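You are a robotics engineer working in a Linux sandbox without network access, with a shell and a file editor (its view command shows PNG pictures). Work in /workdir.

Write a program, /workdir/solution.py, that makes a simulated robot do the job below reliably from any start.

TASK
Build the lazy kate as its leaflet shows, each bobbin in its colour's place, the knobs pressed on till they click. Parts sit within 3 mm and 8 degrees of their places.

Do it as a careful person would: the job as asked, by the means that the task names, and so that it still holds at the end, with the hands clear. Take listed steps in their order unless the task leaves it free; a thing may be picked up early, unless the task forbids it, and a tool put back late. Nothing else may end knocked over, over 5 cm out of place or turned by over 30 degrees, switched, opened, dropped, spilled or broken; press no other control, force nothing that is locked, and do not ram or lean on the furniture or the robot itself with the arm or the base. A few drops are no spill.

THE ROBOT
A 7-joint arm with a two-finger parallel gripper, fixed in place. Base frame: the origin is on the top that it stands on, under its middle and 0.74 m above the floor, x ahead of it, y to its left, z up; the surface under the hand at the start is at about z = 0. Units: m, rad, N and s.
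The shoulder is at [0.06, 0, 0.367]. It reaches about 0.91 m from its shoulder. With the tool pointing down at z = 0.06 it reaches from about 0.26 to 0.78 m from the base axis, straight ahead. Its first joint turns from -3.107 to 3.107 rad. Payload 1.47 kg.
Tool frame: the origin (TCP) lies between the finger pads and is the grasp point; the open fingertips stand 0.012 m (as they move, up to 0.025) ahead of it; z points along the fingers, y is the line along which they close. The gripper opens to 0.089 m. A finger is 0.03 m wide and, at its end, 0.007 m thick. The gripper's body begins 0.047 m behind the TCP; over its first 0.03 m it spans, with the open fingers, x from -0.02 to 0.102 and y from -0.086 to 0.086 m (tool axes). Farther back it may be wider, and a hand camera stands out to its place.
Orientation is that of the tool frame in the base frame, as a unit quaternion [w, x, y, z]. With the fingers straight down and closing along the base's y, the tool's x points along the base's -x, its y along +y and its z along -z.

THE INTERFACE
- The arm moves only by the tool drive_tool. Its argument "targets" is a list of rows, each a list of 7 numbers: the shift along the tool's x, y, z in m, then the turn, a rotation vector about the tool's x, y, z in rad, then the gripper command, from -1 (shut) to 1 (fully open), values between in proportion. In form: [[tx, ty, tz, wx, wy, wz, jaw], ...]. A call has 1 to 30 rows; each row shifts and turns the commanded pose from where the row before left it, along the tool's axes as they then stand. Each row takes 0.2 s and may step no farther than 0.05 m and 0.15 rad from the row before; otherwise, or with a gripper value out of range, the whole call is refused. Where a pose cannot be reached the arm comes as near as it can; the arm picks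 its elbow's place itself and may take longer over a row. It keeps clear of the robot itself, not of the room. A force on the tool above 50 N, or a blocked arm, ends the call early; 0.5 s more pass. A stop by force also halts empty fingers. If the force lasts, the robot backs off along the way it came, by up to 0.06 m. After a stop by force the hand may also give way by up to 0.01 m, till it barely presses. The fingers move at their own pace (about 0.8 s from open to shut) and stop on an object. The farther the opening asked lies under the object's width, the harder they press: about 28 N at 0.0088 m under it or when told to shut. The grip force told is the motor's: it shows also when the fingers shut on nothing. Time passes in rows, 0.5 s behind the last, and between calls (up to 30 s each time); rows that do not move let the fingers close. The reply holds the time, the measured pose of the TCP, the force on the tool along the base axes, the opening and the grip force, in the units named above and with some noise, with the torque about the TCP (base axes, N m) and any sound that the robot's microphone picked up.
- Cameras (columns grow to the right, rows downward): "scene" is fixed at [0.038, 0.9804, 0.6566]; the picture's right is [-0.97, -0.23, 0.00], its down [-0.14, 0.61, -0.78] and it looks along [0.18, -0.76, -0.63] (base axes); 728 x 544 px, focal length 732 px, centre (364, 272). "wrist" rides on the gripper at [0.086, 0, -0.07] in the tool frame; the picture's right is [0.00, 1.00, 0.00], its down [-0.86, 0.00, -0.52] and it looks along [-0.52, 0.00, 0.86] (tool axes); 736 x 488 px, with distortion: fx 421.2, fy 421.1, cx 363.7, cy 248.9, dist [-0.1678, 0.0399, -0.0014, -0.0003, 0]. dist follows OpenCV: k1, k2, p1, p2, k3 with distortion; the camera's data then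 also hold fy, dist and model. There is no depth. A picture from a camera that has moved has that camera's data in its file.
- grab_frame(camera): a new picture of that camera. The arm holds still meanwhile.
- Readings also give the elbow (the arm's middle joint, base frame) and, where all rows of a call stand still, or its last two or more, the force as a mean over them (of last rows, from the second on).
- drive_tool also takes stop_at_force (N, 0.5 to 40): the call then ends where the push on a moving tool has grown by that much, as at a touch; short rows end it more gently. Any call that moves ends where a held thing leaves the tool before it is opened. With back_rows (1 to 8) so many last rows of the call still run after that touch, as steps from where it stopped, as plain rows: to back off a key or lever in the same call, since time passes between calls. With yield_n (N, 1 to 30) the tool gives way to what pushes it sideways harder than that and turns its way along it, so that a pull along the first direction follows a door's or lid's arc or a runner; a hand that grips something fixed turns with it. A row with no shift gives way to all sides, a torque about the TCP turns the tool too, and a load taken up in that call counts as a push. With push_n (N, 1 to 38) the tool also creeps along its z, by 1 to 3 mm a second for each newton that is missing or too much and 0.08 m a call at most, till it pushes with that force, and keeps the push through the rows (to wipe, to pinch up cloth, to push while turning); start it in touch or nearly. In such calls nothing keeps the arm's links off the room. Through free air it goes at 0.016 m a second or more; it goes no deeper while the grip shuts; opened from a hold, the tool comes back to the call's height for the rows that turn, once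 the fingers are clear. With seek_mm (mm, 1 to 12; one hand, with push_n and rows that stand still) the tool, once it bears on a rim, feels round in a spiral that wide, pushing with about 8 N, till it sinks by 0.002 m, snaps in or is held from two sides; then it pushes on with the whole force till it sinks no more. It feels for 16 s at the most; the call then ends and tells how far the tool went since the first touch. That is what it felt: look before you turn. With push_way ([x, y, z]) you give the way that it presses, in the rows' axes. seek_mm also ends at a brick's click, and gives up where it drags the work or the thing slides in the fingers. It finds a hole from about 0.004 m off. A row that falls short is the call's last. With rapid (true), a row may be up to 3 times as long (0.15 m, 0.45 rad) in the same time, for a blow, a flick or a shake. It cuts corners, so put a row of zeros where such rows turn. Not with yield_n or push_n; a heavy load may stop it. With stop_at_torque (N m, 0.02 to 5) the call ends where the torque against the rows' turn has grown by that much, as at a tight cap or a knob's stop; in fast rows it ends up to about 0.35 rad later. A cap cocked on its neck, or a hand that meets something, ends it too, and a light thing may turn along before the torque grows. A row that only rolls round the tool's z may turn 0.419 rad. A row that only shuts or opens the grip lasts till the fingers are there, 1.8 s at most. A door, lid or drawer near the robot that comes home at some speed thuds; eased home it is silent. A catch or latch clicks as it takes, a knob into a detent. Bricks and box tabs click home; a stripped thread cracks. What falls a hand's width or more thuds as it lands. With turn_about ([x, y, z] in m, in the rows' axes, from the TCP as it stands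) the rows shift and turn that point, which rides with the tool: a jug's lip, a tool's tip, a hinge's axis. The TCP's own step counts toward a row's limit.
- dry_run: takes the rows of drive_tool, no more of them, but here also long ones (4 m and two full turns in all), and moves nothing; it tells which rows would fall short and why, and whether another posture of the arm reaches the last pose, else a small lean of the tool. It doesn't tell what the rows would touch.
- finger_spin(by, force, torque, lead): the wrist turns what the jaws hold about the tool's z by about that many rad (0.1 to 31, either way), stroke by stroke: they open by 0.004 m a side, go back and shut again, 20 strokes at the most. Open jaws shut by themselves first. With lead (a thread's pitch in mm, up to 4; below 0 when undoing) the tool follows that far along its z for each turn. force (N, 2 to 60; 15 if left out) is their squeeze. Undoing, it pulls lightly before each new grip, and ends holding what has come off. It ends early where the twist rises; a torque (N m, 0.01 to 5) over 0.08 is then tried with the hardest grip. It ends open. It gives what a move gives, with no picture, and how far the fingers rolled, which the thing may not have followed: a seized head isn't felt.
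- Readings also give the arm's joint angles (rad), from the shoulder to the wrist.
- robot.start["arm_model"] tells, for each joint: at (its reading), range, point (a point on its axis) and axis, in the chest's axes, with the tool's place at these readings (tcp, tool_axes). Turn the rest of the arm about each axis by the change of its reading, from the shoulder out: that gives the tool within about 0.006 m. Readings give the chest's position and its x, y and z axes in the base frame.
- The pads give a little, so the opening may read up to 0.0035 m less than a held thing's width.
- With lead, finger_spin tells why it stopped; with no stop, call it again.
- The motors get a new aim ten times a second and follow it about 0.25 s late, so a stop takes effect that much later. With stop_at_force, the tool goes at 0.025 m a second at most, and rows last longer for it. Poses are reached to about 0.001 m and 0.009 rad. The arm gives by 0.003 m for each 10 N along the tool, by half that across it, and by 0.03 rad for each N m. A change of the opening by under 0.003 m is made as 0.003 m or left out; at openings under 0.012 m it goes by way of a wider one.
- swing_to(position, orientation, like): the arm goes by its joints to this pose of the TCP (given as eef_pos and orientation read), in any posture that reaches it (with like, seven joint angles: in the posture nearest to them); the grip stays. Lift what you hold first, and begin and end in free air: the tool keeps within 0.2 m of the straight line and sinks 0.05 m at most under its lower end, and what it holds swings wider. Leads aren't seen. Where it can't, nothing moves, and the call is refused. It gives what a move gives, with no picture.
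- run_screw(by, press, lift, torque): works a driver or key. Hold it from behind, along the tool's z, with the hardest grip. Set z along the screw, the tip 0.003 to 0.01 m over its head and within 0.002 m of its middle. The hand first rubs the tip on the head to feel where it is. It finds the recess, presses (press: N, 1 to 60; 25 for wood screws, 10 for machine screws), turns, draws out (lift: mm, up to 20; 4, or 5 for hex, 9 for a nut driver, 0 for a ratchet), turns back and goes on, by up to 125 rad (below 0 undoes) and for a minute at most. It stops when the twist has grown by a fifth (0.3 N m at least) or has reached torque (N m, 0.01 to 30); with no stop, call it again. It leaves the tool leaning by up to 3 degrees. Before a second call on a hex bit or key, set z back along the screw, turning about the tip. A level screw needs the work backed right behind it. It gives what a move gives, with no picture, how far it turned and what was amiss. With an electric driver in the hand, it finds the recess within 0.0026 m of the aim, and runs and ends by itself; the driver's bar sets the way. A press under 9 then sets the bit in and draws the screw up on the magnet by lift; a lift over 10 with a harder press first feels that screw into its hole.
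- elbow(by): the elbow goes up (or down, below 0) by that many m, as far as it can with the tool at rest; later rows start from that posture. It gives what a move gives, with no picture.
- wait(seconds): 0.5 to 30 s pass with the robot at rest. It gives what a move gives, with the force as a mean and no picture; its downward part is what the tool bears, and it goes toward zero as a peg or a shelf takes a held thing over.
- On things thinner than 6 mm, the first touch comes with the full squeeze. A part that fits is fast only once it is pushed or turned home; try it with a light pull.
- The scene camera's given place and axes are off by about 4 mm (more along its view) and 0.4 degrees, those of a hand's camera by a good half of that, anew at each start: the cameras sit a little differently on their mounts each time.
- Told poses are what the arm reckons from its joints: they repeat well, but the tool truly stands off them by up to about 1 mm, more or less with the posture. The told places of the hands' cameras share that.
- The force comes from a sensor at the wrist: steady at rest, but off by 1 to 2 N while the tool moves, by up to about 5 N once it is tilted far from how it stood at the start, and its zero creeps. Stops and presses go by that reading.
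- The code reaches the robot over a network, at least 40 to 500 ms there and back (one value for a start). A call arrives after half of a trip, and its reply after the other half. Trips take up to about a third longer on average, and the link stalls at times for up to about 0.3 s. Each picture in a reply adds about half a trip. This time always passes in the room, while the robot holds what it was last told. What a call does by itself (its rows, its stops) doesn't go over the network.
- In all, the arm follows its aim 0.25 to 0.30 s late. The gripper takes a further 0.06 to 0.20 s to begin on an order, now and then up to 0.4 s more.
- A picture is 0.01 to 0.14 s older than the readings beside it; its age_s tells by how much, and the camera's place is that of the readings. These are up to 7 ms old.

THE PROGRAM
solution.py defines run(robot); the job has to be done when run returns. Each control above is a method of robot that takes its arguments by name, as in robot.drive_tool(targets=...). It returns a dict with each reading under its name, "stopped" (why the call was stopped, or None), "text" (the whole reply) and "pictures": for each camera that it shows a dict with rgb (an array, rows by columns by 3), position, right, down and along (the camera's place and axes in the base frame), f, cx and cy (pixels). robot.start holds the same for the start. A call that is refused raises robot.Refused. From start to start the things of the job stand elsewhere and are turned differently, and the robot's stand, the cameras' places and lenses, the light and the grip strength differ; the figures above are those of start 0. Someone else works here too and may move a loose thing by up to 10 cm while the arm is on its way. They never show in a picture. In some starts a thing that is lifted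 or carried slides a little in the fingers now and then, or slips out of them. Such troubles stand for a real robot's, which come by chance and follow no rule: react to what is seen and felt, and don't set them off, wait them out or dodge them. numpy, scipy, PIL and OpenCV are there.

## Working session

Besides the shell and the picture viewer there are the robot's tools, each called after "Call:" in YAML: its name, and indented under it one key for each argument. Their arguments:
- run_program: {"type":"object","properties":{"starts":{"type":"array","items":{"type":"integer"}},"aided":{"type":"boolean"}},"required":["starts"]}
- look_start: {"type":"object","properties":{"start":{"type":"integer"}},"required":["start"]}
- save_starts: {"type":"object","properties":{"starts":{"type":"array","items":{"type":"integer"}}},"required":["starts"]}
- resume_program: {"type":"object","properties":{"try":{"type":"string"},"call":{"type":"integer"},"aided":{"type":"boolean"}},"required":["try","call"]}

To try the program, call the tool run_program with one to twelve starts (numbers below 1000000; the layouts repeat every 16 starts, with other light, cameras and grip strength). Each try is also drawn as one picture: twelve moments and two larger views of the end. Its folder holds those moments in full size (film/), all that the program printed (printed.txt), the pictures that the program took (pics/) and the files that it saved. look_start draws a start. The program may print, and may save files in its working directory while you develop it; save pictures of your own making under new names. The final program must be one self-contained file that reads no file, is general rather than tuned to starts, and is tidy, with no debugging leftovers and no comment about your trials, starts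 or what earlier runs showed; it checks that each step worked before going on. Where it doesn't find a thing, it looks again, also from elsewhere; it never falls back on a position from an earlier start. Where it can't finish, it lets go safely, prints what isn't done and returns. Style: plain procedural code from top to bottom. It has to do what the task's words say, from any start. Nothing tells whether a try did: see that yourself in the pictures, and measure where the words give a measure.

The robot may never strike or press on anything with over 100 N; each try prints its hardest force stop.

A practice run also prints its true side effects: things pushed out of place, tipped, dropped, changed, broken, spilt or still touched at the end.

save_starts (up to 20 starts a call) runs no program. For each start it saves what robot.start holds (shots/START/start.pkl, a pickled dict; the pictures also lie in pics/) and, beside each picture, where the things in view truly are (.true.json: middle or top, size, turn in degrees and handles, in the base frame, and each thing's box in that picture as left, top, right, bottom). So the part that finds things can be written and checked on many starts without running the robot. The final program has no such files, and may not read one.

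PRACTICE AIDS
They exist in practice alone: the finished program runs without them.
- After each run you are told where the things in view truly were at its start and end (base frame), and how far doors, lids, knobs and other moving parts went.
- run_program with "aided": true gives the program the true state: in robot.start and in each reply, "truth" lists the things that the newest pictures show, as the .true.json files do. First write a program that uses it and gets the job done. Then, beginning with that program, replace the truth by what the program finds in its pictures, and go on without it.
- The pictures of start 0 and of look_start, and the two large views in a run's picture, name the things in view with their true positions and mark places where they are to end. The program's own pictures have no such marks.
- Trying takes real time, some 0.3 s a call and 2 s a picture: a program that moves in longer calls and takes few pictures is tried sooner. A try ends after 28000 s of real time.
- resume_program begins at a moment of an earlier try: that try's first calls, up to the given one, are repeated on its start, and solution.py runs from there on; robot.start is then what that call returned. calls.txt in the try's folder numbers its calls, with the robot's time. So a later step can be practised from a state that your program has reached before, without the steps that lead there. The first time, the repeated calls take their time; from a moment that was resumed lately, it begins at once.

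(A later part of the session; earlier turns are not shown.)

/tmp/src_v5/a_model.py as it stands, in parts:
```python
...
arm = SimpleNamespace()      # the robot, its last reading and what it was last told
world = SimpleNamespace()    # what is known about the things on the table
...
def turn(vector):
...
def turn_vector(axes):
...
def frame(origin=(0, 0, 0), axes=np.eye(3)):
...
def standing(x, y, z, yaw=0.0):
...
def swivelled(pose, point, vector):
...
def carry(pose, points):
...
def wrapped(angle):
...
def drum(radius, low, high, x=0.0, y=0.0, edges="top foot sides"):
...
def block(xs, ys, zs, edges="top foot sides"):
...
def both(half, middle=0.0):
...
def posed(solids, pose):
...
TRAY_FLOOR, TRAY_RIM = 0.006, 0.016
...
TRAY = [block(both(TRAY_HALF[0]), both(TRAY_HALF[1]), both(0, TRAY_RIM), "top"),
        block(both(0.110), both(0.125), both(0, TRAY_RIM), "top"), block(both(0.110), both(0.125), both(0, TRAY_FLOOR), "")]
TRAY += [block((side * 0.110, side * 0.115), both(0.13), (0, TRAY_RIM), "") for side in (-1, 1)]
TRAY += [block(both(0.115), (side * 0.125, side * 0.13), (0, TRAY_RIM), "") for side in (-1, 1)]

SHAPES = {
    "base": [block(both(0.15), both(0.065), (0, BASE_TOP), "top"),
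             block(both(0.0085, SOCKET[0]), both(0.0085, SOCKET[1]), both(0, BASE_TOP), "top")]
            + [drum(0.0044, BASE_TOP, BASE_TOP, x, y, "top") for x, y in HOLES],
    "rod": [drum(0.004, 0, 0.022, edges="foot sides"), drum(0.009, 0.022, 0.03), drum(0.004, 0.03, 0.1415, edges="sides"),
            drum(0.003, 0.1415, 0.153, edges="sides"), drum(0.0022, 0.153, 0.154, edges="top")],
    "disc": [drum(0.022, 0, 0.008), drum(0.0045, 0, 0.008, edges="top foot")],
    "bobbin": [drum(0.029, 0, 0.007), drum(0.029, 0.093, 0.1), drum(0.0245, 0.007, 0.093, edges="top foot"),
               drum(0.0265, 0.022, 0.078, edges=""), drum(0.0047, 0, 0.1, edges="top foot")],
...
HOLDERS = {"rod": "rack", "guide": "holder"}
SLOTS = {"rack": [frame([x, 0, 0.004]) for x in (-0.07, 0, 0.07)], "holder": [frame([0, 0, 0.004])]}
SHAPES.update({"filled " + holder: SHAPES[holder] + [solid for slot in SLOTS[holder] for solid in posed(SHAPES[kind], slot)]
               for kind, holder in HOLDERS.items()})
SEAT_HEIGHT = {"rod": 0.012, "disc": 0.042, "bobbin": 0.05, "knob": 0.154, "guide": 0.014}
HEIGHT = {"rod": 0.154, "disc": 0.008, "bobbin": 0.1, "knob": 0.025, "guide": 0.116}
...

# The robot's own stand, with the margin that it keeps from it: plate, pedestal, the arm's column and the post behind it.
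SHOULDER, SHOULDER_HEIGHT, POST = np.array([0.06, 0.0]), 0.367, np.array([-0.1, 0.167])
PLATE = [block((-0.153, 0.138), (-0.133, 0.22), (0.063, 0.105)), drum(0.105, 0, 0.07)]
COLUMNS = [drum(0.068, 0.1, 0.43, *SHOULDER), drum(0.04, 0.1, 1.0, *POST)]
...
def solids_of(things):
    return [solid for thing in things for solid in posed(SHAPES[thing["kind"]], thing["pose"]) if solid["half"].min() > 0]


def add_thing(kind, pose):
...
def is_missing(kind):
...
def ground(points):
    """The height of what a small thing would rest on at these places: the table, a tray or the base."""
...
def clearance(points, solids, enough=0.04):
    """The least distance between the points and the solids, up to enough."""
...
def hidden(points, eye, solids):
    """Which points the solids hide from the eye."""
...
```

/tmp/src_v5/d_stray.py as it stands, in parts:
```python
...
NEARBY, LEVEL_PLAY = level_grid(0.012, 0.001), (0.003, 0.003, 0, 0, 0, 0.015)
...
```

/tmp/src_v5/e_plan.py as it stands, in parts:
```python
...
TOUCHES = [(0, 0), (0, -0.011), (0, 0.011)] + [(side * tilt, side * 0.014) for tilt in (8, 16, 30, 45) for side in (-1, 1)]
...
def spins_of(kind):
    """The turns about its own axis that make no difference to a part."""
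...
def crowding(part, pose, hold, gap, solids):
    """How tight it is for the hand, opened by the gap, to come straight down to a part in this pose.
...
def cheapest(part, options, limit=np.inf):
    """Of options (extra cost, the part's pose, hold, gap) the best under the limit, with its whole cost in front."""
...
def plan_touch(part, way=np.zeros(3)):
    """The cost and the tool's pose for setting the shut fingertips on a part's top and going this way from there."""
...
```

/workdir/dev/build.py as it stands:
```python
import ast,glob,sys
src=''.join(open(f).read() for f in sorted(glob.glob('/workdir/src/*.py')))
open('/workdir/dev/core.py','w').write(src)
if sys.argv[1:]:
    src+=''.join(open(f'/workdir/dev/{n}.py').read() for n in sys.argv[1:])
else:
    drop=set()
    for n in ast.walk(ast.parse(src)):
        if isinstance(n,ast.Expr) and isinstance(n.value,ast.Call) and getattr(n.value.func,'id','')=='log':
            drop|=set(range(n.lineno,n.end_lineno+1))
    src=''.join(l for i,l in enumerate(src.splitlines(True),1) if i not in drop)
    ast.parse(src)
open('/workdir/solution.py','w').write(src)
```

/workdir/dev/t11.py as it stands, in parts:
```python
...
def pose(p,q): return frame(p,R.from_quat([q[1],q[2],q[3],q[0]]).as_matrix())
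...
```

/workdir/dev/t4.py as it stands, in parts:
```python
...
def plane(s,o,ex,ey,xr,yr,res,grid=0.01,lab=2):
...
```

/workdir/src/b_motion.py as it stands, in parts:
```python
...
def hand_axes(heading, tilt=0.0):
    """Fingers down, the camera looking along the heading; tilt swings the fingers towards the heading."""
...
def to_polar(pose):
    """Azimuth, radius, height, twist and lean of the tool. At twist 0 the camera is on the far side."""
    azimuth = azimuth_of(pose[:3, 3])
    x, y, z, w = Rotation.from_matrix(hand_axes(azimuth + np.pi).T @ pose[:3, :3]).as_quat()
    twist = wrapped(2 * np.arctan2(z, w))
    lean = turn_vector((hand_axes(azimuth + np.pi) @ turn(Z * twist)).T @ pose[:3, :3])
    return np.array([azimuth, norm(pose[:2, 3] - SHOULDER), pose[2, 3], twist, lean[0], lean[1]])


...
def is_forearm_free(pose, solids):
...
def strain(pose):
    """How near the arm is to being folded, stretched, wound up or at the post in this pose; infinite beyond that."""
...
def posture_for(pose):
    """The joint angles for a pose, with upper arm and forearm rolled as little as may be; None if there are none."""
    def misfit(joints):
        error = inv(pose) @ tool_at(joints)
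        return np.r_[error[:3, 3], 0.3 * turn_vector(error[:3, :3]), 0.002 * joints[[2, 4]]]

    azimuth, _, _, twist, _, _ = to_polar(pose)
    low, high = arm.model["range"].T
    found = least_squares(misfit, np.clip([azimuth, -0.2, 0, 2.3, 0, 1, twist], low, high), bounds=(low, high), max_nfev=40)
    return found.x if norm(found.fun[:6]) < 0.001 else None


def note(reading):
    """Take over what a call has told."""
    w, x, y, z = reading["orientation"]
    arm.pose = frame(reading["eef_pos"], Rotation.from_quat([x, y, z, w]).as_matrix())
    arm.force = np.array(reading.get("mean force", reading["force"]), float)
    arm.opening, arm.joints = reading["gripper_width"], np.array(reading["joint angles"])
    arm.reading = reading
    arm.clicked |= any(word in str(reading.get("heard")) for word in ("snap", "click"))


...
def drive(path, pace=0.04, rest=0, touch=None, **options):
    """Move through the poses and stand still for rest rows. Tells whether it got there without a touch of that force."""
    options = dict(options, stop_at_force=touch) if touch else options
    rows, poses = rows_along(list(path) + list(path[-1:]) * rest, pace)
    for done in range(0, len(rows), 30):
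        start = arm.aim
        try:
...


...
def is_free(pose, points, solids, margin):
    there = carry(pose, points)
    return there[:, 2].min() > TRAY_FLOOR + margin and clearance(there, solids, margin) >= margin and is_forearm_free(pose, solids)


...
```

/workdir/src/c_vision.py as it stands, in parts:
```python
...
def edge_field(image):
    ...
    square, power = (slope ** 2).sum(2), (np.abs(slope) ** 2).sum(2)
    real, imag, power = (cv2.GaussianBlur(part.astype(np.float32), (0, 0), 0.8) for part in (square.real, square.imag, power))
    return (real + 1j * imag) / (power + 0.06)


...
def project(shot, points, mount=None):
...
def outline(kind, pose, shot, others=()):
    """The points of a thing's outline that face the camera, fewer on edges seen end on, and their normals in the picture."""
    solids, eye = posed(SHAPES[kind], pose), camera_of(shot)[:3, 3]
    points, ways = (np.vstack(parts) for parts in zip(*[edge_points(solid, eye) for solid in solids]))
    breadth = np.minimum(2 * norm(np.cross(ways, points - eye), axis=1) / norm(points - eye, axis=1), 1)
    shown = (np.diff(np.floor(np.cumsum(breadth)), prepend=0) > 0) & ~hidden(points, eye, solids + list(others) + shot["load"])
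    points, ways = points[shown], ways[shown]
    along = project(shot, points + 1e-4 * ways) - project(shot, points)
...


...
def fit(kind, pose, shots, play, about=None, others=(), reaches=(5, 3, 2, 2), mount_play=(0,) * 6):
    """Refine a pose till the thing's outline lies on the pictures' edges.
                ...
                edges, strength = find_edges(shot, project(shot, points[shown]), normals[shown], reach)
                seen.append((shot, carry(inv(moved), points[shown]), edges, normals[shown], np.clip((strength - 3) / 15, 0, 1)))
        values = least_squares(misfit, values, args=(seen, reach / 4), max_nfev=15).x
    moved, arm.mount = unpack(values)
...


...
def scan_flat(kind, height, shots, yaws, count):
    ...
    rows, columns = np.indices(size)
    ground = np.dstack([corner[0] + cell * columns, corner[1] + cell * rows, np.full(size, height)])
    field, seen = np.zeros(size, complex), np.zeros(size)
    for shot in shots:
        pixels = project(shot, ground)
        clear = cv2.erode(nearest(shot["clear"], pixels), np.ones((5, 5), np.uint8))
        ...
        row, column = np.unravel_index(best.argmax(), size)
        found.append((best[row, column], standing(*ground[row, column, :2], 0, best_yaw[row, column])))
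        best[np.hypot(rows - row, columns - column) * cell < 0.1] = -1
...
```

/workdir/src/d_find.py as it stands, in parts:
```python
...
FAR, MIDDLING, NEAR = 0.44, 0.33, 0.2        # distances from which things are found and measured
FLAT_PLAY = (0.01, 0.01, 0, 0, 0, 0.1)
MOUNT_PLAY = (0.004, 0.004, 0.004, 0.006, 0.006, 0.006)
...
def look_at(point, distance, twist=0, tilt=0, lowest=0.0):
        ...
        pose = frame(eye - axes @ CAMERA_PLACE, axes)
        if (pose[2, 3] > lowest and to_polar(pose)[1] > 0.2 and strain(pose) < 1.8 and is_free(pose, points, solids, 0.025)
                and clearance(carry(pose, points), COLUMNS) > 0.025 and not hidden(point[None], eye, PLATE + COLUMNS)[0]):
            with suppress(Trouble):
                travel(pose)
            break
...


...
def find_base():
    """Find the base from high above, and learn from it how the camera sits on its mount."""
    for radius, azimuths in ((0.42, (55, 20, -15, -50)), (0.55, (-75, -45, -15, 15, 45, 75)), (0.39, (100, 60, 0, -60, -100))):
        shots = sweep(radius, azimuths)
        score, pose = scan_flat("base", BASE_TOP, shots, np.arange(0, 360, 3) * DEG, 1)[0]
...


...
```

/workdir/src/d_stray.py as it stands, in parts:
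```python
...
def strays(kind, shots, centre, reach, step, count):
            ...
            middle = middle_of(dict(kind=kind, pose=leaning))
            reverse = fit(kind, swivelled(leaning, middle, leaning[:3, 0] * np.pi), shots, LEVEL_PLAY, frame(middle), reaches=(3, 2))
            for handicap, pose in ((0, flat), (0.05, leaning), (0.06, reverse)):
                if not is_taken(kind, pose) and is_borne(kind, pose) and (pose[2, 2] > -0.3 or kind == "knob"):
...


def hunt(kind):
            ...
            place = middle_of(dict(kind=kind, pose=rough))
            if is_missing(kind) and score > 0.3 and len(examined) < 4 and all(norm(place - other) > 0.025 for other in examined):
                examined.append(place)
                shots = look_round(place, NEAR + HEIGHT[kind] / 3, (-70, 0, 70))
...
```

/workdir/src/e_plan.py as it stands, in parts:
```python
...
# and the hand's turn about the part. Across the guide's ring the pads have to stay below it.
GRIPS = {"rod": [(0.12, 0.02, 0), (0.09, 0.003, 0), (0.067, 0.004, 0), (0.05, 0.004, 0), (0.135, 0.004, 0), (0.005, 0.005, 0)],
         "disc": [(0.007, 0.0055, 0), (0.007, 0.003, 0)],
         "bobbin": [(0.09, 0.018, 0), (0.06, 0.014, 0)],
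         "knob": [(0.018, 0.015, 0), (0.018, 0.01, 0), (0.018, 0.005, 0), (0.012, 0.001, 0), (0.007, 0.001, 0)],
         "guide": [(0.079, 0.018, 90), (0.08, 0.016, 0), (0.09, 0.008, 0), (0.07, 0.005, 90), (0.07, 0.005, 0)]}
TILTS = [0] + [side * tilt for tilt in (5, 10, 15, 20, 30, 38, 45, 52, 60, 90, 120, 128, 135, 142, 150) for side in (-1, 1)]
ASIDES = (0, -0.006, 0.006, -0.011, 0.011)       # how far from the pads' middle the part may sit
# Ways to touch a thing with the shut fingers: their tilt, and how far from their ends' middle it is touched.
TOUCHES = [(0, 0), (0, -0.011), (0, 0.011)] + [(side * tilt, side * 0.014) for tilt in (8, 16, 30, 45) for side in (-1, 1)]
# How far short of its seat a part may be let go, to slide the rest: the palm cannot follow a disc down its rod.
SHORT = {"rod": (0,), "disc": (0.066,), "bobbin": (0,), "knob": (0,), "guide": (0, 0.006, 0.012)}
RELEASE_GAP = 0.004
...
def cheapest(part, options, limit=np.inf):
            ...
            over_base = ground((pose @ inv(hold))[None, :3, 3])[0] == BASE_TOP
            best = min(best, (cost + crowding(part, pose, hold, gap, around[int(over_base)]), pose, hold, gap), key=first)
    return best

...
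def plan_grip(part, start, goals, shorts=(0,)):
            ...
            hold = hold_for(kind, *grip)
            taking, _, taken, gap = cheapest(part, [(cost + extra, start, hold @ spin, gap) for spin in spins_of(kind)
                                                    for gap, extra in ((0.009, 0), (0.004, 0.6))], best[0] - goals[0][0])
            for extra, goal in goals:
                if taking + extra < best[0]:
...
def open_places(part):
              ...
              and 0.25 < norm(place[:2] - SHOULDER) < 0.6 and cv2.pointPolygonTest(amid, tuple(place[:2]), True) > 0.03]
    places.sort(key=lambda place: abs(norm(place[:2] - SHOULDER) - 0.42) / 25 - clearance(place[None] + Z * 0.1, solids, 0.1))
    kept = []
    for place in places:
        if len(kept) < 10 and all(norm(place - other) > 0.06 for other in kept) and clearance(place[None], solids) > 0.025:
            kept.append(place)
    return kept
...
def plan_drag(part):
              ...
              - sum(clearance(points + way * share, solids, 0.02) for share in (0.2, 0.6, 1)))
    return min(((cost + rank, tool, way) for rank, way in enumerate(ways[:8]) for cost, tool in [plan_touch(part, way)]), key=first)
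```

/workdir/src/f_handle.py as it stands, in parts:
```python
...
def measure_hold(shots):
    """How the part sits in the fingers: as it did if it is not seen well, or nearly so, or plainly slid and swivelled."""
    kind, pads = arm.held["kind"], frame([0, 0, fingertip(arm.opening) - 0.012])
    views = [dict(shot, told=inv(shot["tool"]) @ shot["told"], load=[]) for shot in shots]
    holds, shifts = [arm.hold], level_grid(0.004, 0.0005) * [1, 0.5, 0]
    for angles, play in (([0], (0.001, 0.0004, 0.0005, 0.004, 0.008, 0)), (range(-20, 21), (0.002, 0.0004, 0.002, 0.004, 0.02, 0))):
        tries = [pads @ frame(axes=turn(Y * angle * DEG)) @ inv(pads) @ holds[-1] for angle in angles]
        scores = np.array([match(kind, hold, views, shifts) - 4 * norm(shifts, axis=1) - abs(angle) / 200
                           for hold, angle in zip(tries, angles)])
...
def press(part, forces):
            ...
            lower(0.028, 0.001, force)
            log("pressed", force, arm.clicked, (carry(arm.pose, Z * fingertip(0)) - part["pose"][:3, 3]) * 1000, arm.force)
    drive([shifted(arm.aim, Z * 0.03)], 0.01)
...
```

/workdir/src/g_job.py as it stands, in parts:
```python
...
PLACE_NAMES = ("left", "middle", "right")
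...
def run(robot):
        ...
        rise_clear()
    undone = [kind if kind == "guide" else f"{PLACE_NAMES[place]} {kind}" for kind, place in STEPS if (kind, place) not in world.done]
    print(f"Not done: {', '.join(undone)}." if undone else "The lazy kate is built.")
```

```bash
cd /workdir && python3 - <<'E'
def sub(f, a, b):
    p='src/'+f; s=open(p).read(); assert s.count(a)==1,(f,a,s.count(a)); open(p,'w').write(s.replace(a,b))
A,B,C,D,S,P,F,G='a_model.py b_motion.py c_vision.py d_find.py d_stray.py e_plan.py f_handle.py g_job.py'.split()
sub(A,'''        block(both(0.110), both(0.125), both(0, TRAY_RIM), "top"), block(both(0.110), both(0.125), both(0, TRAY_FLOOR), "")]
''','''        block(both(0.110), both(0.125), both(0, TRAY_RIM), "top"),
        block(both(0.110), both(0.125), both(0, TRAY_FLOOR), "")]
''')
sub(A,'''    "rod": [drum(0.004, 0, 0.022, edges="foot sides"), drum(0.009, 0.022, 0.03), drum(0.004, 0.03, 0.1415, edges="sides"),
            drum(0.003, 0.1415, 0.153, edges="sides"), drum(0.0022, 0.153, 0.154, edges="top")],
''','''    "rod": [drum(0.004, 0, 0.022, edges="foot sides"), drum(0.009, 0.022, 0.03),
            drum(0.004, 0.03, 0.1415, edges="sides"), drum(0.003, 0.1415, 0.153, edges="sides"),
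            drum(0.0022, 0.153, 0.154, edges="top")],
''')
sub(A,'''SHAPES.update({"filled " + holder: SHAPES[holder] + [solid for slot in SLOTS[holder] for solid in posed(SHAPES[kind], slot)]
               for kind, holder in HOLDERS.items()})
''','''SHAPES.update({"filled " + holder: sum((posed(SHAPES[kind], slot) for slot in SLOTS[holder]), SHAPES[holder])
               for kind, holder in HOLDERS.items()})
''')
sub(A,'''# The robot's own stand, with the margin that it keeps from it: plate, pedestal, the arm's column and the post behind it.
''','''# The robot's own stand, with a margin: its plate and pedestal, the arm's column and the post behind it.
''')
sub(A,'''    return [solid for thing in things for solid in posed(SHAPES[thing["kind"]], thing["pose"]) if solid["half"].min() > 0]
''','''    return [solid for thing in things for solid in posed(SHAPES[thing["kind"]], thing["pose"])
            if solid["half"].min() > 0]
''')
sub(B,'''    x, y, z, w = Rotation.from_matrix(hand_axes(azimuth + np.pi).T @ pose[:3, :3]).as_quat()
    twist = wrapped(2 * np.arctan2(z, w))
    lean = turn_vector((hand_axes(azimuth + np.pi) @ turn(Z * twist)).T @ pose[:3, :3])
    return np.array([azimuth, norm(pose[:2, 3] - SHOULDER), pose[2, 3], twist, lean[0], lean[1]])
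''','''    _, _, z, w = Rotation.from_matrix(hand_axes(azimuth + np.pi).T @ pose[:3, :3]).as_quat()
    twist = wrapped(2 * np.arctan2(z, w))
    lean_x, lean_y, _ = turn_vector((hand_axes(azimuth + np.pi) @ turn(Z * twist)).T @ pose[:3, :3])
    return np.array([azimuth, norm(pose[:2, 3] - SHOULDER), pose[2, 3], twist, lean_x, lean_y])
''')
sub(B,'''    found = least_squares(misfit, np.clip([azimuth, -0.2, 0, 2.3, 0, 1, twist], low, high), bounds=(low, high), max_nfev=40)
''','''    guess = np.clip([azimuth, -0.2, 0, 2.3, 0, 1, twist], low, high)
    found = least_squares(misfit, guess, bounds=(low, high), max_nfev=40)
''')
sub(B,'''    """Move through the poses and stand still for rest rows. Tells whether it got there without a touch of that force."""
''','''    """Move through the poses and stand still for rest rows. Tells whether it got there without so hard a touch."""
''')
sub(B,'''    return there[:, 2].min() > TRAY_FLOOR + margin and clearance(there, solids, margin) >= margin and is_forearm_free(pose, solids)
''','''    return (there[:, 2].min() > TRAY_FLOOR + margin and clearance(there, solids, margin) >= margin
            and is_forearm_free(pose, solids))
''')
sub(B,'''    arm.force = np.array(reading.get("mean force", reading["force"]), float)
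''','')
sub(F,''' * 1000, arm.force)''',''' * 1000, arm.reading["force"])''')
sub(C,'''    real, imag, power = (cv2.GaussianBlur(part.astype(np.float32), (0, 0), 0.8) for part in (square.real, square.imag, power))
''','''    real, imag, power = (cv2.GaussianBlur(part.astype(np.float32), (0, 0), 0.8)
                         for part in (square.real, square.imag, power))
''')
sub(C,'''    """The points of a thing's outline that face the camera, fewer on edges seen end on, and their normals in the picture."""
''','''    """The visible points of a thing's outline, fewer on edges seen end on, and their normals in the picture."""
''')
sub(C,'''    shown = (np.diff(np.floor(np.cumsum(breadth)), prepend=0) > 0) & ~hidden(points, eye, solids + list(others) + shot["load"])
''','''    shown = np.diff(np.floor(np.cumsum(breadth)), prepend=0) > 0
    shown &= ~hidden(points, eye, solids + list(others) + shot["load"])
''')
sub(C,'''                seen.append((shot, carry(inv(moved), points[shown]), edges, normals[shown], np.clip((strength - 3) / 15, 0, 1)))
''','''                weights = np.clip((strength - 3) / 15, 0, 1)
                seen.append((shot, carry(inv(moved), points[shown]), edges, normals[shown], weights))
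''')
sub(C,'''    ground = np.dstack([corner''','''    plane = np.dstack([corner''')
sub(C,'''project(shot, ground)''','''project(shot, plane)''')
sub(C,'''standing(*ground[row''','''standing(*plane[row''')
sub(D,'''        if (pose[2, 3] > lowest and to_polar(pose)[1] > 0.2 and strain(pose) < 1.8 and is_free(pose, points, solids, 0.025)
                and clearance(carry(pose, points), COLUMNS) > 0.025 and not hidden(point[None], eye, PLATE + COLUMNS)[0]):
''','''        if (pose[2, 3] > lowest and to_polar(pose)[1] > 0.2 and strain(pose) < 1.8
                and is_free(pose, points, solids, 0.025) and clearance(carry(pose, points), COLUMNS) > 0.025
                and not hidden(point[None], eye, PLATE + COLUMNS)[0]):
''')
sub(D,'''    for radius, azimuths in ((0.42, (55, 20, -15, -50)), (0.55, (-75, -45, -15, 15, 45, 75)), (0.39, (100, 60, 0, -60, -100))):
''','''    for radius, azimuths in SWEEPS:
''')
sub(D,'''FLAT_PLAY = (0.01''','''SWEEPS = [(0.42, (55, 20, -15, -50)), (0.55, (-75, -45, -15, 15, 45, 75)), (0.39, (100, 60, 0, -60, -100))]
FLAT_PLAY = (0.01''')
sub(S,'''            reverse = fit(kind, swivelled(leaning, middle, leaning[:3, 0] * np.pi), shots, LEVEL_PLAY, frame(middle), reaches=(3, 2))
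''','''            reverse = swivelled(leaning, middle, leaning[:3, 0] * np.pi)
            reverse = fit(kind, reverse, shots, LEVEL_PLAY, frame(middle), reaches=(3, 2))
''')
sub(S,'''            if is_missing(kind) and score > 0.3 and len(examined) < 4 and all(norm(place - other) > 0.025 for other in examined):
''','''            is_new = all(norm(place - other) > 0.025 for other in examined)
            if is_missing(kind) and score > 0.3 and is_new and len(examined) < 4:
''')
sub(P,'''GRIPS = {"rod": [(0.12, 0.02, 0), (0.09, 0.003, 0), (0.067, 0.004, 0), (0.05, 0.004, 0), (0.135, 0.004, 0), (0.005, 0.005, 0)],
''','''GRIPS = {"rod": [(0.12, 0.02, 0), (0.09, 0.003, 0), (0.067, 0.004, 0), (0.05, 0.004, 0), (0.135, 0.004, 0),
                 (0.005, 0.005, 0)],
''')
sub(P,'''TILTS = [0] + [side * tilt for tilt in (5, 10, 15, 20, 30, 38, 45, 52, 60, 90, 120, 128, 135, 142, 150) for side in (-1, 1)]
''','''TILTS = [0] + [side * tilt for tilt in (5, 10, 15, 20, 30, 38, 45, 52, 60, 90, 120, 128, 135, 142, 150)
               for side in (-1, 1)]
''')
sub(P,'''TOUCHES = [(0, 0), (0, -0.011), (0, 0.011)] + [(side * tilt, side * 0.014) for tilt in (8, 16, 30, 45) for side in (-1, 1)]
''','''TOUCHES = [(0, 0), (0, -0.011), (0, 0.011)]
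TOUCHES += [(side * tilt, side * 0.014) for tilt in (8, 16, 30, 45) for side in (-1, 1)]
''')
sub(P,'''            best = min(best, (cost + crowding(part, pose, hold, gap, around[int(over_base)]), pose, hold, gap), key=first)
''','''            cost += crowding(part, pose, hold, gap, around[int(over_base)])
            best = min(best, (cost, pose, hold, gap), key=first)
''')
sub(P,'''            taking, _, taken, gap = cheapest(part, [(cost + extra, start, hold @ spin, gap) for spin in spins_of(kind)
                                                    for gap, extra in ((0.009, 0), (0.004, 0.6))], best[0] - goals[0][0])
''','''            takings = [(cost + extra, start, hold @ spin, gap)
                       for spin, (gap, extra) in product(spins_of(kind), ((0.009, 0), (0.004, 0.6)))]
            taking, _, taken, gap = cheapest(part, takings, best[0] - goals[0][0])
''')
sub(P,'''    places.sort(key=lambda place: abs(norm(place[:2] - SHOULDER) - 0.42) / 25 - clearance(place[None] + Z * 0.1, solids, 0.1))
''','''    places.sort(key=lambda place: abs(norm(place[:2] - SHOULDER) - 0.42) / 25
                - clearance(place[None] + Z * 0.1, solids, 0.1))
''')
sub(P,'''        if len(kept) < 10 and all(norm(place - other) > 0.06 for other in kept) and clearance(place[None], solids) > 0.025:
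''','''        if (len(kept) < 10 and all(norm(place - other) > 0.06 for other in kept)
                and clearance(place[None], solids) > 0.025):
''')
sub(P,'''    return min(((cost + rank, tool, way) for rank, way in enumerate(ways[:8]) for cost, tool in [plan_touch(part, way)]), key=first)
''','''    plans = [(*plan_touch(part, way), way) for way in ways[:8]]
    return min(((cost + rank, tool, way) for rank, (cost, tool, way) in enumerate(plans)), key=first)
''')
sub(F,'''    """How the part sits in the fingers: as it did if it is not seen well, or nearly so, or plainly slid and swivelled."""
''','''    """How the part sits in the fingers: about as it did, or plainly slid and swivelled. Unchanged if not seen well."""
''')
sub(F,'''    for angles, play in (([0], (0.001, 0.0004, 0.0005, 0.004, 0.008, 0)), (range(-20, 21), (0.002, 0.0004, 0.002, 0.004, 0.02, 0))):
''','''    for angles, play in (([0], (0.001, 0.0004, 0.0005, 0.004, 0.008, 0)),
                         (range(-20, 21), (0.002, 0.0004, 0.002, 0.004, 0.02, 0))):
''')
sub(G,'''    undone = [kind if kind == "guide" else f"{PLACE_NAMES[place]} {kind}" for kind, place in STEPS if (kind, place) not in world.done]
''','''    undone = [kind if kind == "guide" else f"{PLACE_NAMES[place]} {kind}"
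              for kind, place in STEPS if (kind, place) not in world.done]
''')
E
python3 dev/build.py && python3 dev/lint.py; awk 'length>120{print FNR": "length": "$0}' solution.py; grep -n "truth\|open(\|pickle\|import" solution.py; python3 -c "
import importlib.util
s=importlib.util.spec_from_file_location('s','solution.py'); m=importlib.util.module_from_spec(s); s.loader.exec_module(m); print(len(m.SHAPES['filled rack']),len(m.SHAPES['rack']),len(m.SHAPES['filled holder']))"
```

```text
unused top: ['run']
arm never read set() never set set()
world never read set() never set set()
7:from contextlib import suppress
8:from functools import lru_cache
9:from itertools import combinations, permutations, product
10:from types import SimpleNamespace
12:import cv2
13:import numpy as np
14:from numpy.linalg import inv, norm
15:from scipy.optimize import least_squares
16:from scipy.spatial.transform import Rotation
16 1 3
```

Call:
run_program:
  starts: [200,201,202,203,204,205,206,207]
  aided: false

```text
start 200: the program ran to its end; ended at 891 s after 484 calls; force stops 0; side effects: none; picture: runs/026_start200/film.png
truly, at the start (base frame, m): kate base middle [0.282, 0.112, 0.017], turned -88.0 degrees; bobbin rod middle [0.382, -0.12, 0.087], turned -90.0 degrees; leather brake disc middle [0.302, -0.118, 0.01], turned -90.0 degrees; plying bobbin middle [0.319, 0.424, 0.056], turned -168.0 degrees; bobbin rod middle [0.382, -0.19, 0.087], turned -90.0 degrees; leather brake disc middle [0.302, -0.19, 0.01], turned -90.0 degrees; plying bobbin middle [0.223, 0.484, 0.056], turned -156.0 degrees; bobbin rod middle [0.382, -0.26, 0.087], turned -90.0 degrees; leather brake disc middle [0.302, -0.262, 0.01], turned -90.0 degrees; plying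 bobbin middle [0.207, 0.394, 0.056], turned -89.0 degrees; yarn guide middle [0.35, 0.509, 0.068], turned -89.0 degrees; rod knob middle [0.227, -0.125, 0.019], turned -90.0 degrees; rod knob middle [0.2, -0.207, 0.019], turned 52.0 degrees; rod knob middle [0.25, -0.259, 0.019], turned 82.0 degrees; lazy kate leaflet middle [0.539, 0.158, 0.133], turned -92.0 degrees; lazy kate tray middle [0.276, 0.446, 0.015], turned -89.0 degrees
truly, at the end (base frame, m): kate base middle [0.282, 0.112, 0.017], turned -88.0 degrees; plying bobbin middle [0.297, 0.207, 0.1], turned -106.0 degrees; plying bobbin middle [0.3, 0.112, 0.1], turned 162.0 degrees; plying bobbin middle [0.303, 0.018, 0.1], turned -162.0 degrees; yarn guide middle [0.24, 0.111, 0.072], turned -88.0 degrees; rod knob middle [0.301, 0.113, 0.167], turned -28.0 degrees; rod knob middle [0.304, 0.018, 0.167], turned 58.0 degrees; rod knob middle [0.297, 0.208, 0.167], turned -168.0 degrees; lazy kate leaflet middle [0.539, 0.158, 0.133], turned -92.0 degrees
Trouble: a bobbin is not where it was.
The lazy kate is built.

start 201: the program ran to its end; ended at 1243 s after 612 calls; force stops 0; side effects: none; picture: runs/026_start201/film.png
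truly, at the start (base frame, m): kate base middle [0.426, 0.027, 0.017], turned -139.0 degrees; bobbin rod middle [0.321, -0.218, 0.087], turned -139.0 degrees; leather brake disc middle [0.27, -0.156, 0.01], turned -139.0 degrees; plying bobbin middle [0.598, 0.156, 0.056], turned 55.0 degrees; bobbin rod middle [0.268, -0.264, 0.087], turned -139.0 degrees; leather brake disc middle [0.211, -0.189, 0.01], turned -18.0 degrees; plying bobbin middle [0.661, 0.275, 0.056], turned 139.0 degrees; bobbin rod middle [0.215, -0.31, 0.087], turned -139.0 degrees; leather brake disc middle [0.181, -0.272, 0.01], turned -116.0 degrees; plying bobbin middle [0.549, 0.25, 0.056], turned -136.0 degrees; yarn guide middle [0.73, 0.224, 0.068], turned -136.0 degrees; rod knob middle [0.148, -0.144, 0.019], turned -175.0 degrees; rod knob middle [0.081, -0.244, 0.013], turned 118.0 degrees; rod knob middle [0.079, -0.18, 0.019], turned -6.0 degrees; lazy kate leaflet middle [0.638, -0.114, 0.133], turned -136.0 degrees; lazy kate tray middle [0.216, -0.203, 0.016], turned -139.0 degrees
truly, at the end (base frame, m): kate base middle [0.426, 0.027, 0.017], turned -139.0 degrees; plying bobbin middle [0.509, 0.075, 0.1], turned 51.0 degrees; plying bobbin middle [0.439, 0.012, 0.1], turned 100.0 degrees; plying bobbin middle [0.366, -0.05, 0.1], turned -169.0 degrees; yarn guide middle [0.398, 0.059, 0.072], turned -139.0 degrees; rod knob middle [0.438, 0.013, 0.167], turned -133.0 degrees; rod knob middle [0.51, 0.076, 0.167], turned -96.0 degrees; rod knob middle [0.367, -0.05, 0.167], turned 80.0 degrees; lazy kate leaflet middle [0.638, -0.114, 0.133], turned -136.0 degrees
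Trouble: a guide did not go in.
The lazy kate is built.

start 202: the program ran to its end; ended at 724 s after 363 calls; force stops 0; side effects: none; picture: runs/026_start202/film.png
truly, at the start (base frame, m): kate base middle [0.283, 0.014, 0.017], turned -93.0 degrees; bobbin rod middle [0.382, -0.22, 0.087], turned -90.0 degrees; leather brake disc middle [0.302, -0.218, 0.01], turned -90.0 degrees; plying bobbin middle [0.36, 0.268, 0.056], turned 135.0 degrees; bobbin rod middle [0.382, -0.29, 0.087], turned -90.0 degrees; leather brake disc middle [0.302, -0.29, 0.01], turned -90.0 degrees; plying bobbin middle [0.306, 0.379, 0.056], turned 68.0 degrees; bobbin rod middle [0.382, -0.36, 0.087], turned -90.0 degrees; leather brake disc middle [0.302, -0.362, 0.01], turned -90.0 degrees; plying bobbin middle [0.24, 0.252, 0.056], turned 112.0 degrees; yarn guide middle [0.378, 0.388, 0.068], turned -93.0 degrees; rod knob middle [0.238, -0.249, 0.019], turned -90.0 degrees; rod knob middle [0.255, -0.292, 0.019], turned -93.0 degrees; rod knob middle [0.203, -0.388, 0.019], turned 88.0 degrees; lazy kate leaflet middle [0.547, 0.01, 0.133], turned -90.0 degrees; lazy kate tray middle [0.302, -0.29, 0.016], turned -90.0 degrees
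truly, at the end (base frame, m): kate base middle [0.283, 0.014, 0.017], turned -93.0 degrees; plying bobbin middle [0.306, 0.107, 0.1], turned 116.0 degrees; plying bobbin middle [0.3, 0.012, 0.1], turned 10.0 degrees; plying bobbin middle [0.295, -0.082, 0.1], turned 27.0 degrees; yarn guide middle [0.24, 0.017, 0.072], turned -94.0 degrees; rod knob middle [0.301, 0.012, 0.167], turned -33.0 degrees; rod knob middle [0.307, 0.107, 0.167], turned -6.0 degrees; rod knob middle [0.295, -0.082, 0.167], turned 69.0 degrees; lazy kate leaflet middle [0.547, 0.01, 0.133], turned -90.0 degrees
The lazy kate is built.

start 203: the program ran to its end; ended at 750 s after 385 calls; force stops 0; side effects: none; picture: runs/026_start203/film.png
truly, at the start (base frame, m): kate base middle [0.3, -0.095, 0.017], turned -133.0 degrees; bobbin rod middle [0.179, -0.3, 0.087], turned -133.0 degrees; leather brake disc middle [0.122, -0.244, 0.01], turned -133.0 degrees; plying bobbin middle [0.589, 0.043, 0.056], turned 73.0 degrees; bobbin rod middle [0.132, -0.352, 0.087], turned -133.0 degrees; leather brake disc middle [0.079, -0.319, 0.01], turned 57.0 degrees; plying bobbin middle [0.551, 0.193, 0.056], turned 40.0 degrees; bobbin rod middle [0.084, -0.403, 0.087], turned -133.0 degrees; leather brake disc middle [0.024, -0.35, 0.01], turned -133.0 degrees; plying bobbin middle [0.489, 0.125, 0.056], turned -145.0 degrees; yarn guide middle [0.636, 0.103, 0.068], turned -135.0 degrees; rod knob middle [0.062, -0.198, 0.019], turned -133.0 degrees; rod knob middle [0.018, -0.246, 0.019], turned -133.0 degrees; rod knob middle [-0.025, -0.277, 0.019], turned -105.0 degrees; lazy kate leaflet middle [0.497, -0.274, 0.133], turned -135.0 degrees; lazy kate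 tray middle [0.073, -0.297, 0.016], turned -133.0 degrees
truly, at the end (base frame, m): kate base middle [0.3, -0.095, 0.017], turned -133.0 degrees; plying bobbin middle [0.378, -0.037, 0.1], turned 58.0 degrees; plying bobbin middle [0.312, -0.107, 0.1], turned -3.0 degrees; plying bobbin middle [0.249, -0.176, 0.1], turned 157.0 degrees; yarn guide middle [0.268, -0.066, 0.072], turned -132.0 degrees; rod knob middle [0.249, -0.177, 0.167], turned -85.0 degrees; rod knob middle [0.313, -0.107, 0.167], turned -56.0 degrees; rod knob middle [0.377, -0.037, 0.167], turned 18.0 degrees; lazy kate leaflet middle [0.497, -0.274, 0.133], turned -135.0 degrees; lazy kate tray middle [0.539, 0.112, 0.015], turned -135.0 degrees
The lazy kate is built.

start 204: the program ran to its end; ended at 964 s after 614 calls; force stops 0; side effects: none; picture: runs/026_start204/film.png
truly, at the start (base frame, m): kate base middle [0.292, 0.313, 0.017], turned -95.0 degrees; bobbin rod middle [0.383, 0.077, 0.087], turned -89.0 degrees; leather brake disc middle [0.303, 0.078, 0.01], turned -89.0 degrees; plying bobbin middle [0.305, 0.554, 0.056], turned 56.0 degrees; bobbin rod middle [0.384, 0.007, 0.087], turned -89.0 degrees; leather brake disc middle [0.304, 0.006, 0.01], turned -89.0 degrees; plying bobbin middle [0.284, 0.664, 0.056], turned 167.0 degrees; bobbin rod middle [0.385, -0.063, 0.087], turned -89.0 degrees; leather brake disc middle [0.305, -0.066, 0.01], turned -89.0 degrees; plying bobbin middle [0.198, 0.655, 0.056], turned 93.0 degrees; yarn guide middle [0.367, 0.675, 0.068], turned -90.0 degrees; rod knob middle [0.244, 0.044, 0.019], turned 98.0 degrees; rod knob middle [0.24, 0.003, 0.019], turned 78.0 degrees; rod knob middle [0.209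, -0.047, 0.019], turned 27.0 degrees; lazy kate leaflet middle [0.547, 0.31, 0.133], turned -90.0 degrees; lazy kate tray middle [0.304, 0.006, 0.016], turned -89.0 degrees
truly, at the end (base frame, m): kate base middle [0.292, 0.313, 0.017], turned -95.0 degrees; plying bobbin middle [0.319, 0.405, 0.1], turned 50.0 degrees; plying bobbin middle [0.31, 0.311, 0.1], turned 160.0 degrees; plying bobbin middle [0.301, 0.217, 0.1], turned 55.0 degrees; yarn guide middle [0.249, 0.317, 0.072], turned -95.0 degrees; rod knob middle [0.319, 0.406, 0.167], turned 90.0 degrees; rod knob middle [0.31, 0.311, 0.167], turned 132.0 degrees; rod knob middle [0.301, 0.217, 0.167], turned 67.0 degrees; lazy kate leaflet middle [0.547, 0.31, 0.133], turned -90.0 degrees
Trouble: a guide did not go in.
The lazy kate is built.

start 205: the program ran to its end; ended at 996 s after 537 calls; force stops 0; side effects: none; picture: runs/026_start205/film.png
truly, at the start (base frame, m): kate base middle [0.479, 0.08, 0.017], turned -138.0 degrees; bobbin rod middle [0.381, -0.131, 0.087], turned -136.0 degrees; leather brake disc middle [0.353, -0.087, 0.01], turned -124.0 degrees; plying bobbin middle [0.698, 0.191, 0.056], turned -67.0 degrees; bobbin rod middle [0.331, -0.18, 0.087], turned -136.0 degrees; leather brake disc middle [0.287, -0.149, 0.01], turned 128.0 degrees; plying bobbin middle [0.723, 0.359, 0.056], turned -135.0 degrees; bobbin rod middle [0.28, -0.228, 0.087], turned -136.0 degrees; leather brake disc middle [0.223, -0.172, 0.01], turned -136.0 degrees; plying bobbin middle [0.66, 0.302, 0.056], turned -101.0 degrees; yarn guide middle [0.812, 0.28, 0.068], turned -135.0 degrees; rod knob middle [0.161, -0.138, 0.019], turned -175.0 degrees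; rod knob middle [0.236, -0.065, 0.019], turned 55.0 degrees; rod knob middle [0.197, -0.093, 0.019], turned -166.0 degrees
truly, at the end (base frame, m): kate base middle [0.479, 0.08, 0.017], turned -138.0 degrees; plying bobbin middle [0.56, 0.13, 0.1], turned -69.0 degrees; plying bobbin middle [0.491, 0.067, 0.1], turned -153.0 degrees; plying bobbin middle [0.42, 0.002, 0.1], turned -5.0 degrees; yarn guide middle [0.45, 0.111, 0.072], turned 42.0 degrees; rod knob middle [0.42, 0.002, 0.167], turned -131.0 degrees; rod knob middle [0.561, 0.13, 0.167], turned 68.0 degrees; rod knob middle [0.491, 0.066, 0.167], turned -124.0 degrees; lazy kate leaflet middle [0.696, -0.085, 0.133], turned -134.0 degrees
Trouble: a bobbin slipped out of the fingers.
Trouble: the arm did not get to where it was sent.
The lazy kate is built.

start 206: the program ran to its end; ended at 7570 s after 1357 calls; force stops 0; side effects: none; picture: runs/026_start206/film.png
truly, at the start (base frame, m): kate base middle [0.337, -0.047, 0.017], turned -125.0 degrees; bobbin rod middle [0.245, -0.292, 0.087], turned -135.0 degrees; leather brake disc middle [0.19, -0.234, 0.01], turned -135.0 degrees; plying bobbin middle [0.603, 0.142, 0.056], turned 16.0 degrees; bobbin rod middle [0.196, -0.342, 0.087], turned -135.0 degrees; leather brake disc middle [0.149, -0.295, 0.01], turned 64.0 degrees; plying bobbin middle [0.561, 0.283, 0.056], turned 160.0 degrees; bobbin rod middle [0.147, -0.391, 0.087], turned -135.0 degrees; leather brake disc middle [0.089, -0.336, 0.01], turned -135.0 degrees; plying bobbin middle [0.505, 0.199, 0.056], turned 126.0 degrees; yarn guide middle [0.675, 0.171, 0.068], turned -131.0 degrees; rod knob middle [0.132, -0.186, 0.019],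 turned -135.0 degrees; rod knob middle [0.003, -0.214, 0.013], turned -17.0 degrees; rod knob middle [0.073, -0.268, 0.019], turned 105.0 degrees; lazy kate tray middle [0.578, 0.174, 0.015], turned -131.0 degrees
truly, at the end (base frame, m): kate base middle [0.337, -0.047, 0.017], turned -125.0 degrees; bobbin rod middle [0.406, 0.021, 0.089], turned -69.0 degrees; leather brake disc middle [0.19, -0.234, 0.01], turned -135.0 degrees; plying bobbin middle [0.603, 0.142, 0.056], turned 16.0 degrees; bobbin rod middle [0.196, -0.342, 0.087], turned -135.0 degrees; leather brake disc middle [0.149, -0.295, 0.01], turned 64.0 degrees; plying bobbin middle [0.561, 0.283, 0.056], turned 160.0 degrees; bobbin rod middle [0.385, -0.134, 0.029], turned 171.0 degrees; leather brake disc middle [0.089, -0.336, 0.01], turned -135.0 degrees; plying bobbin middle [0.505, 0.199, 0.056], turned 126.0 degrees; yarn guide middle [0.675, 0.171, 0.068], turned -131.0 degrees; rod knob middle [0.132, -0.186, 0.019], turned -135.0 degrees; rod knob middle [0.003, -0.214, 0.013], turned -17.0 degrees; rod knob middle [0.073, -0.268, 0.019], turned 105.0 degrees
Trouble: a rod slipped out of the fingers.
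Trouble: a rod was not found.
Trouble: a rod was not found.
Trouble: a rod was not found.
Trouble: a rod was not found.
Not done: middle rod, right rod, left disc, middle disc, right disc, left bobbin, middle bobbin, right bobbin, left knob, middle knob, right knob, guide.

start 207: the program ran to its end; ended at 656 s after 359 calls; force stops 0; side effects: none; picture: runs/026_start207/film.png
truly, at the start (base frame, m): kate base middle [0.267, -0.001, 0.017], turned -94.0 degrees; bobbin rod middle [0.354, -0.222, 0.087], turned -90.0 degrees; leather brake disc middle [0.274, -0.22, 0.01], turned -90.0 degrees; plying bobbin middle [0.378, 0.32, 0.056], turned 80.0 degrees; bobbin rod middle [0.353, -0.292, 0.087], turned -90.0 degrees; leather brake disc middle [0.273, -0.292, 0.01], turned -90.0 degrees; plying bobbin middle [0.263, 0.397, 0.056], turned -161.0 degrees; bobbin rod middle [0.353, -0.362, 0.087], turned -90.0 degrees; leather brake disc middle [0.273, -0.364, 0.01], turned -90.0 degrees; plying bobbin middle [0.234, 0.26, 0.056], turned 100.0 degrees; yarn guide middle [0.352, 0.396, 0.068], turned -86.0 degrees; rod knob middle [0.199, -0.226, 0.019], turned -90.0 degrees; rod knob middle [0.214, -0.378, 0.019], turned 110.0 degrees; rod knob middle [0.189, -0.341, 0.019], turned 126.0 degrees; lazy kate leaflet middle [0.55, 0.014, 0.133], turned -91.0 degrees; lazy kate tray middle [0.282, 0.328, 0.015], turned -86.0 degrees
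truly, at the end (base frame, m): kate base middle [0.267, -0.001, 0.017], turned -94.0 degrees; plying bobbin middle [0.291, 0.092, 0.1], turned 61.0 degrees; plying bobbin middle [0.284, -0.002, 0.1], turned 149.0 degrees; plying bobbin middle [0.278, -0.096, 0.1], turned 6.0 degrees; yarn guide middle [0.224, 0.002, 0.072], turned -94.0 degrees; rod knob middle [0.291, 0.093, 0.167], turned -5.0 degrees; rod knob middle [0.279, -0.097, 0.167], turned -179.0 degrees; rod knob middle [0.285, -0.002, 0.167], turned 166.0 degrees; lazy kate leaflet middle [0.55, 0.014, 0.133], turned -91.0 degrees
The lazy kate is built.
```

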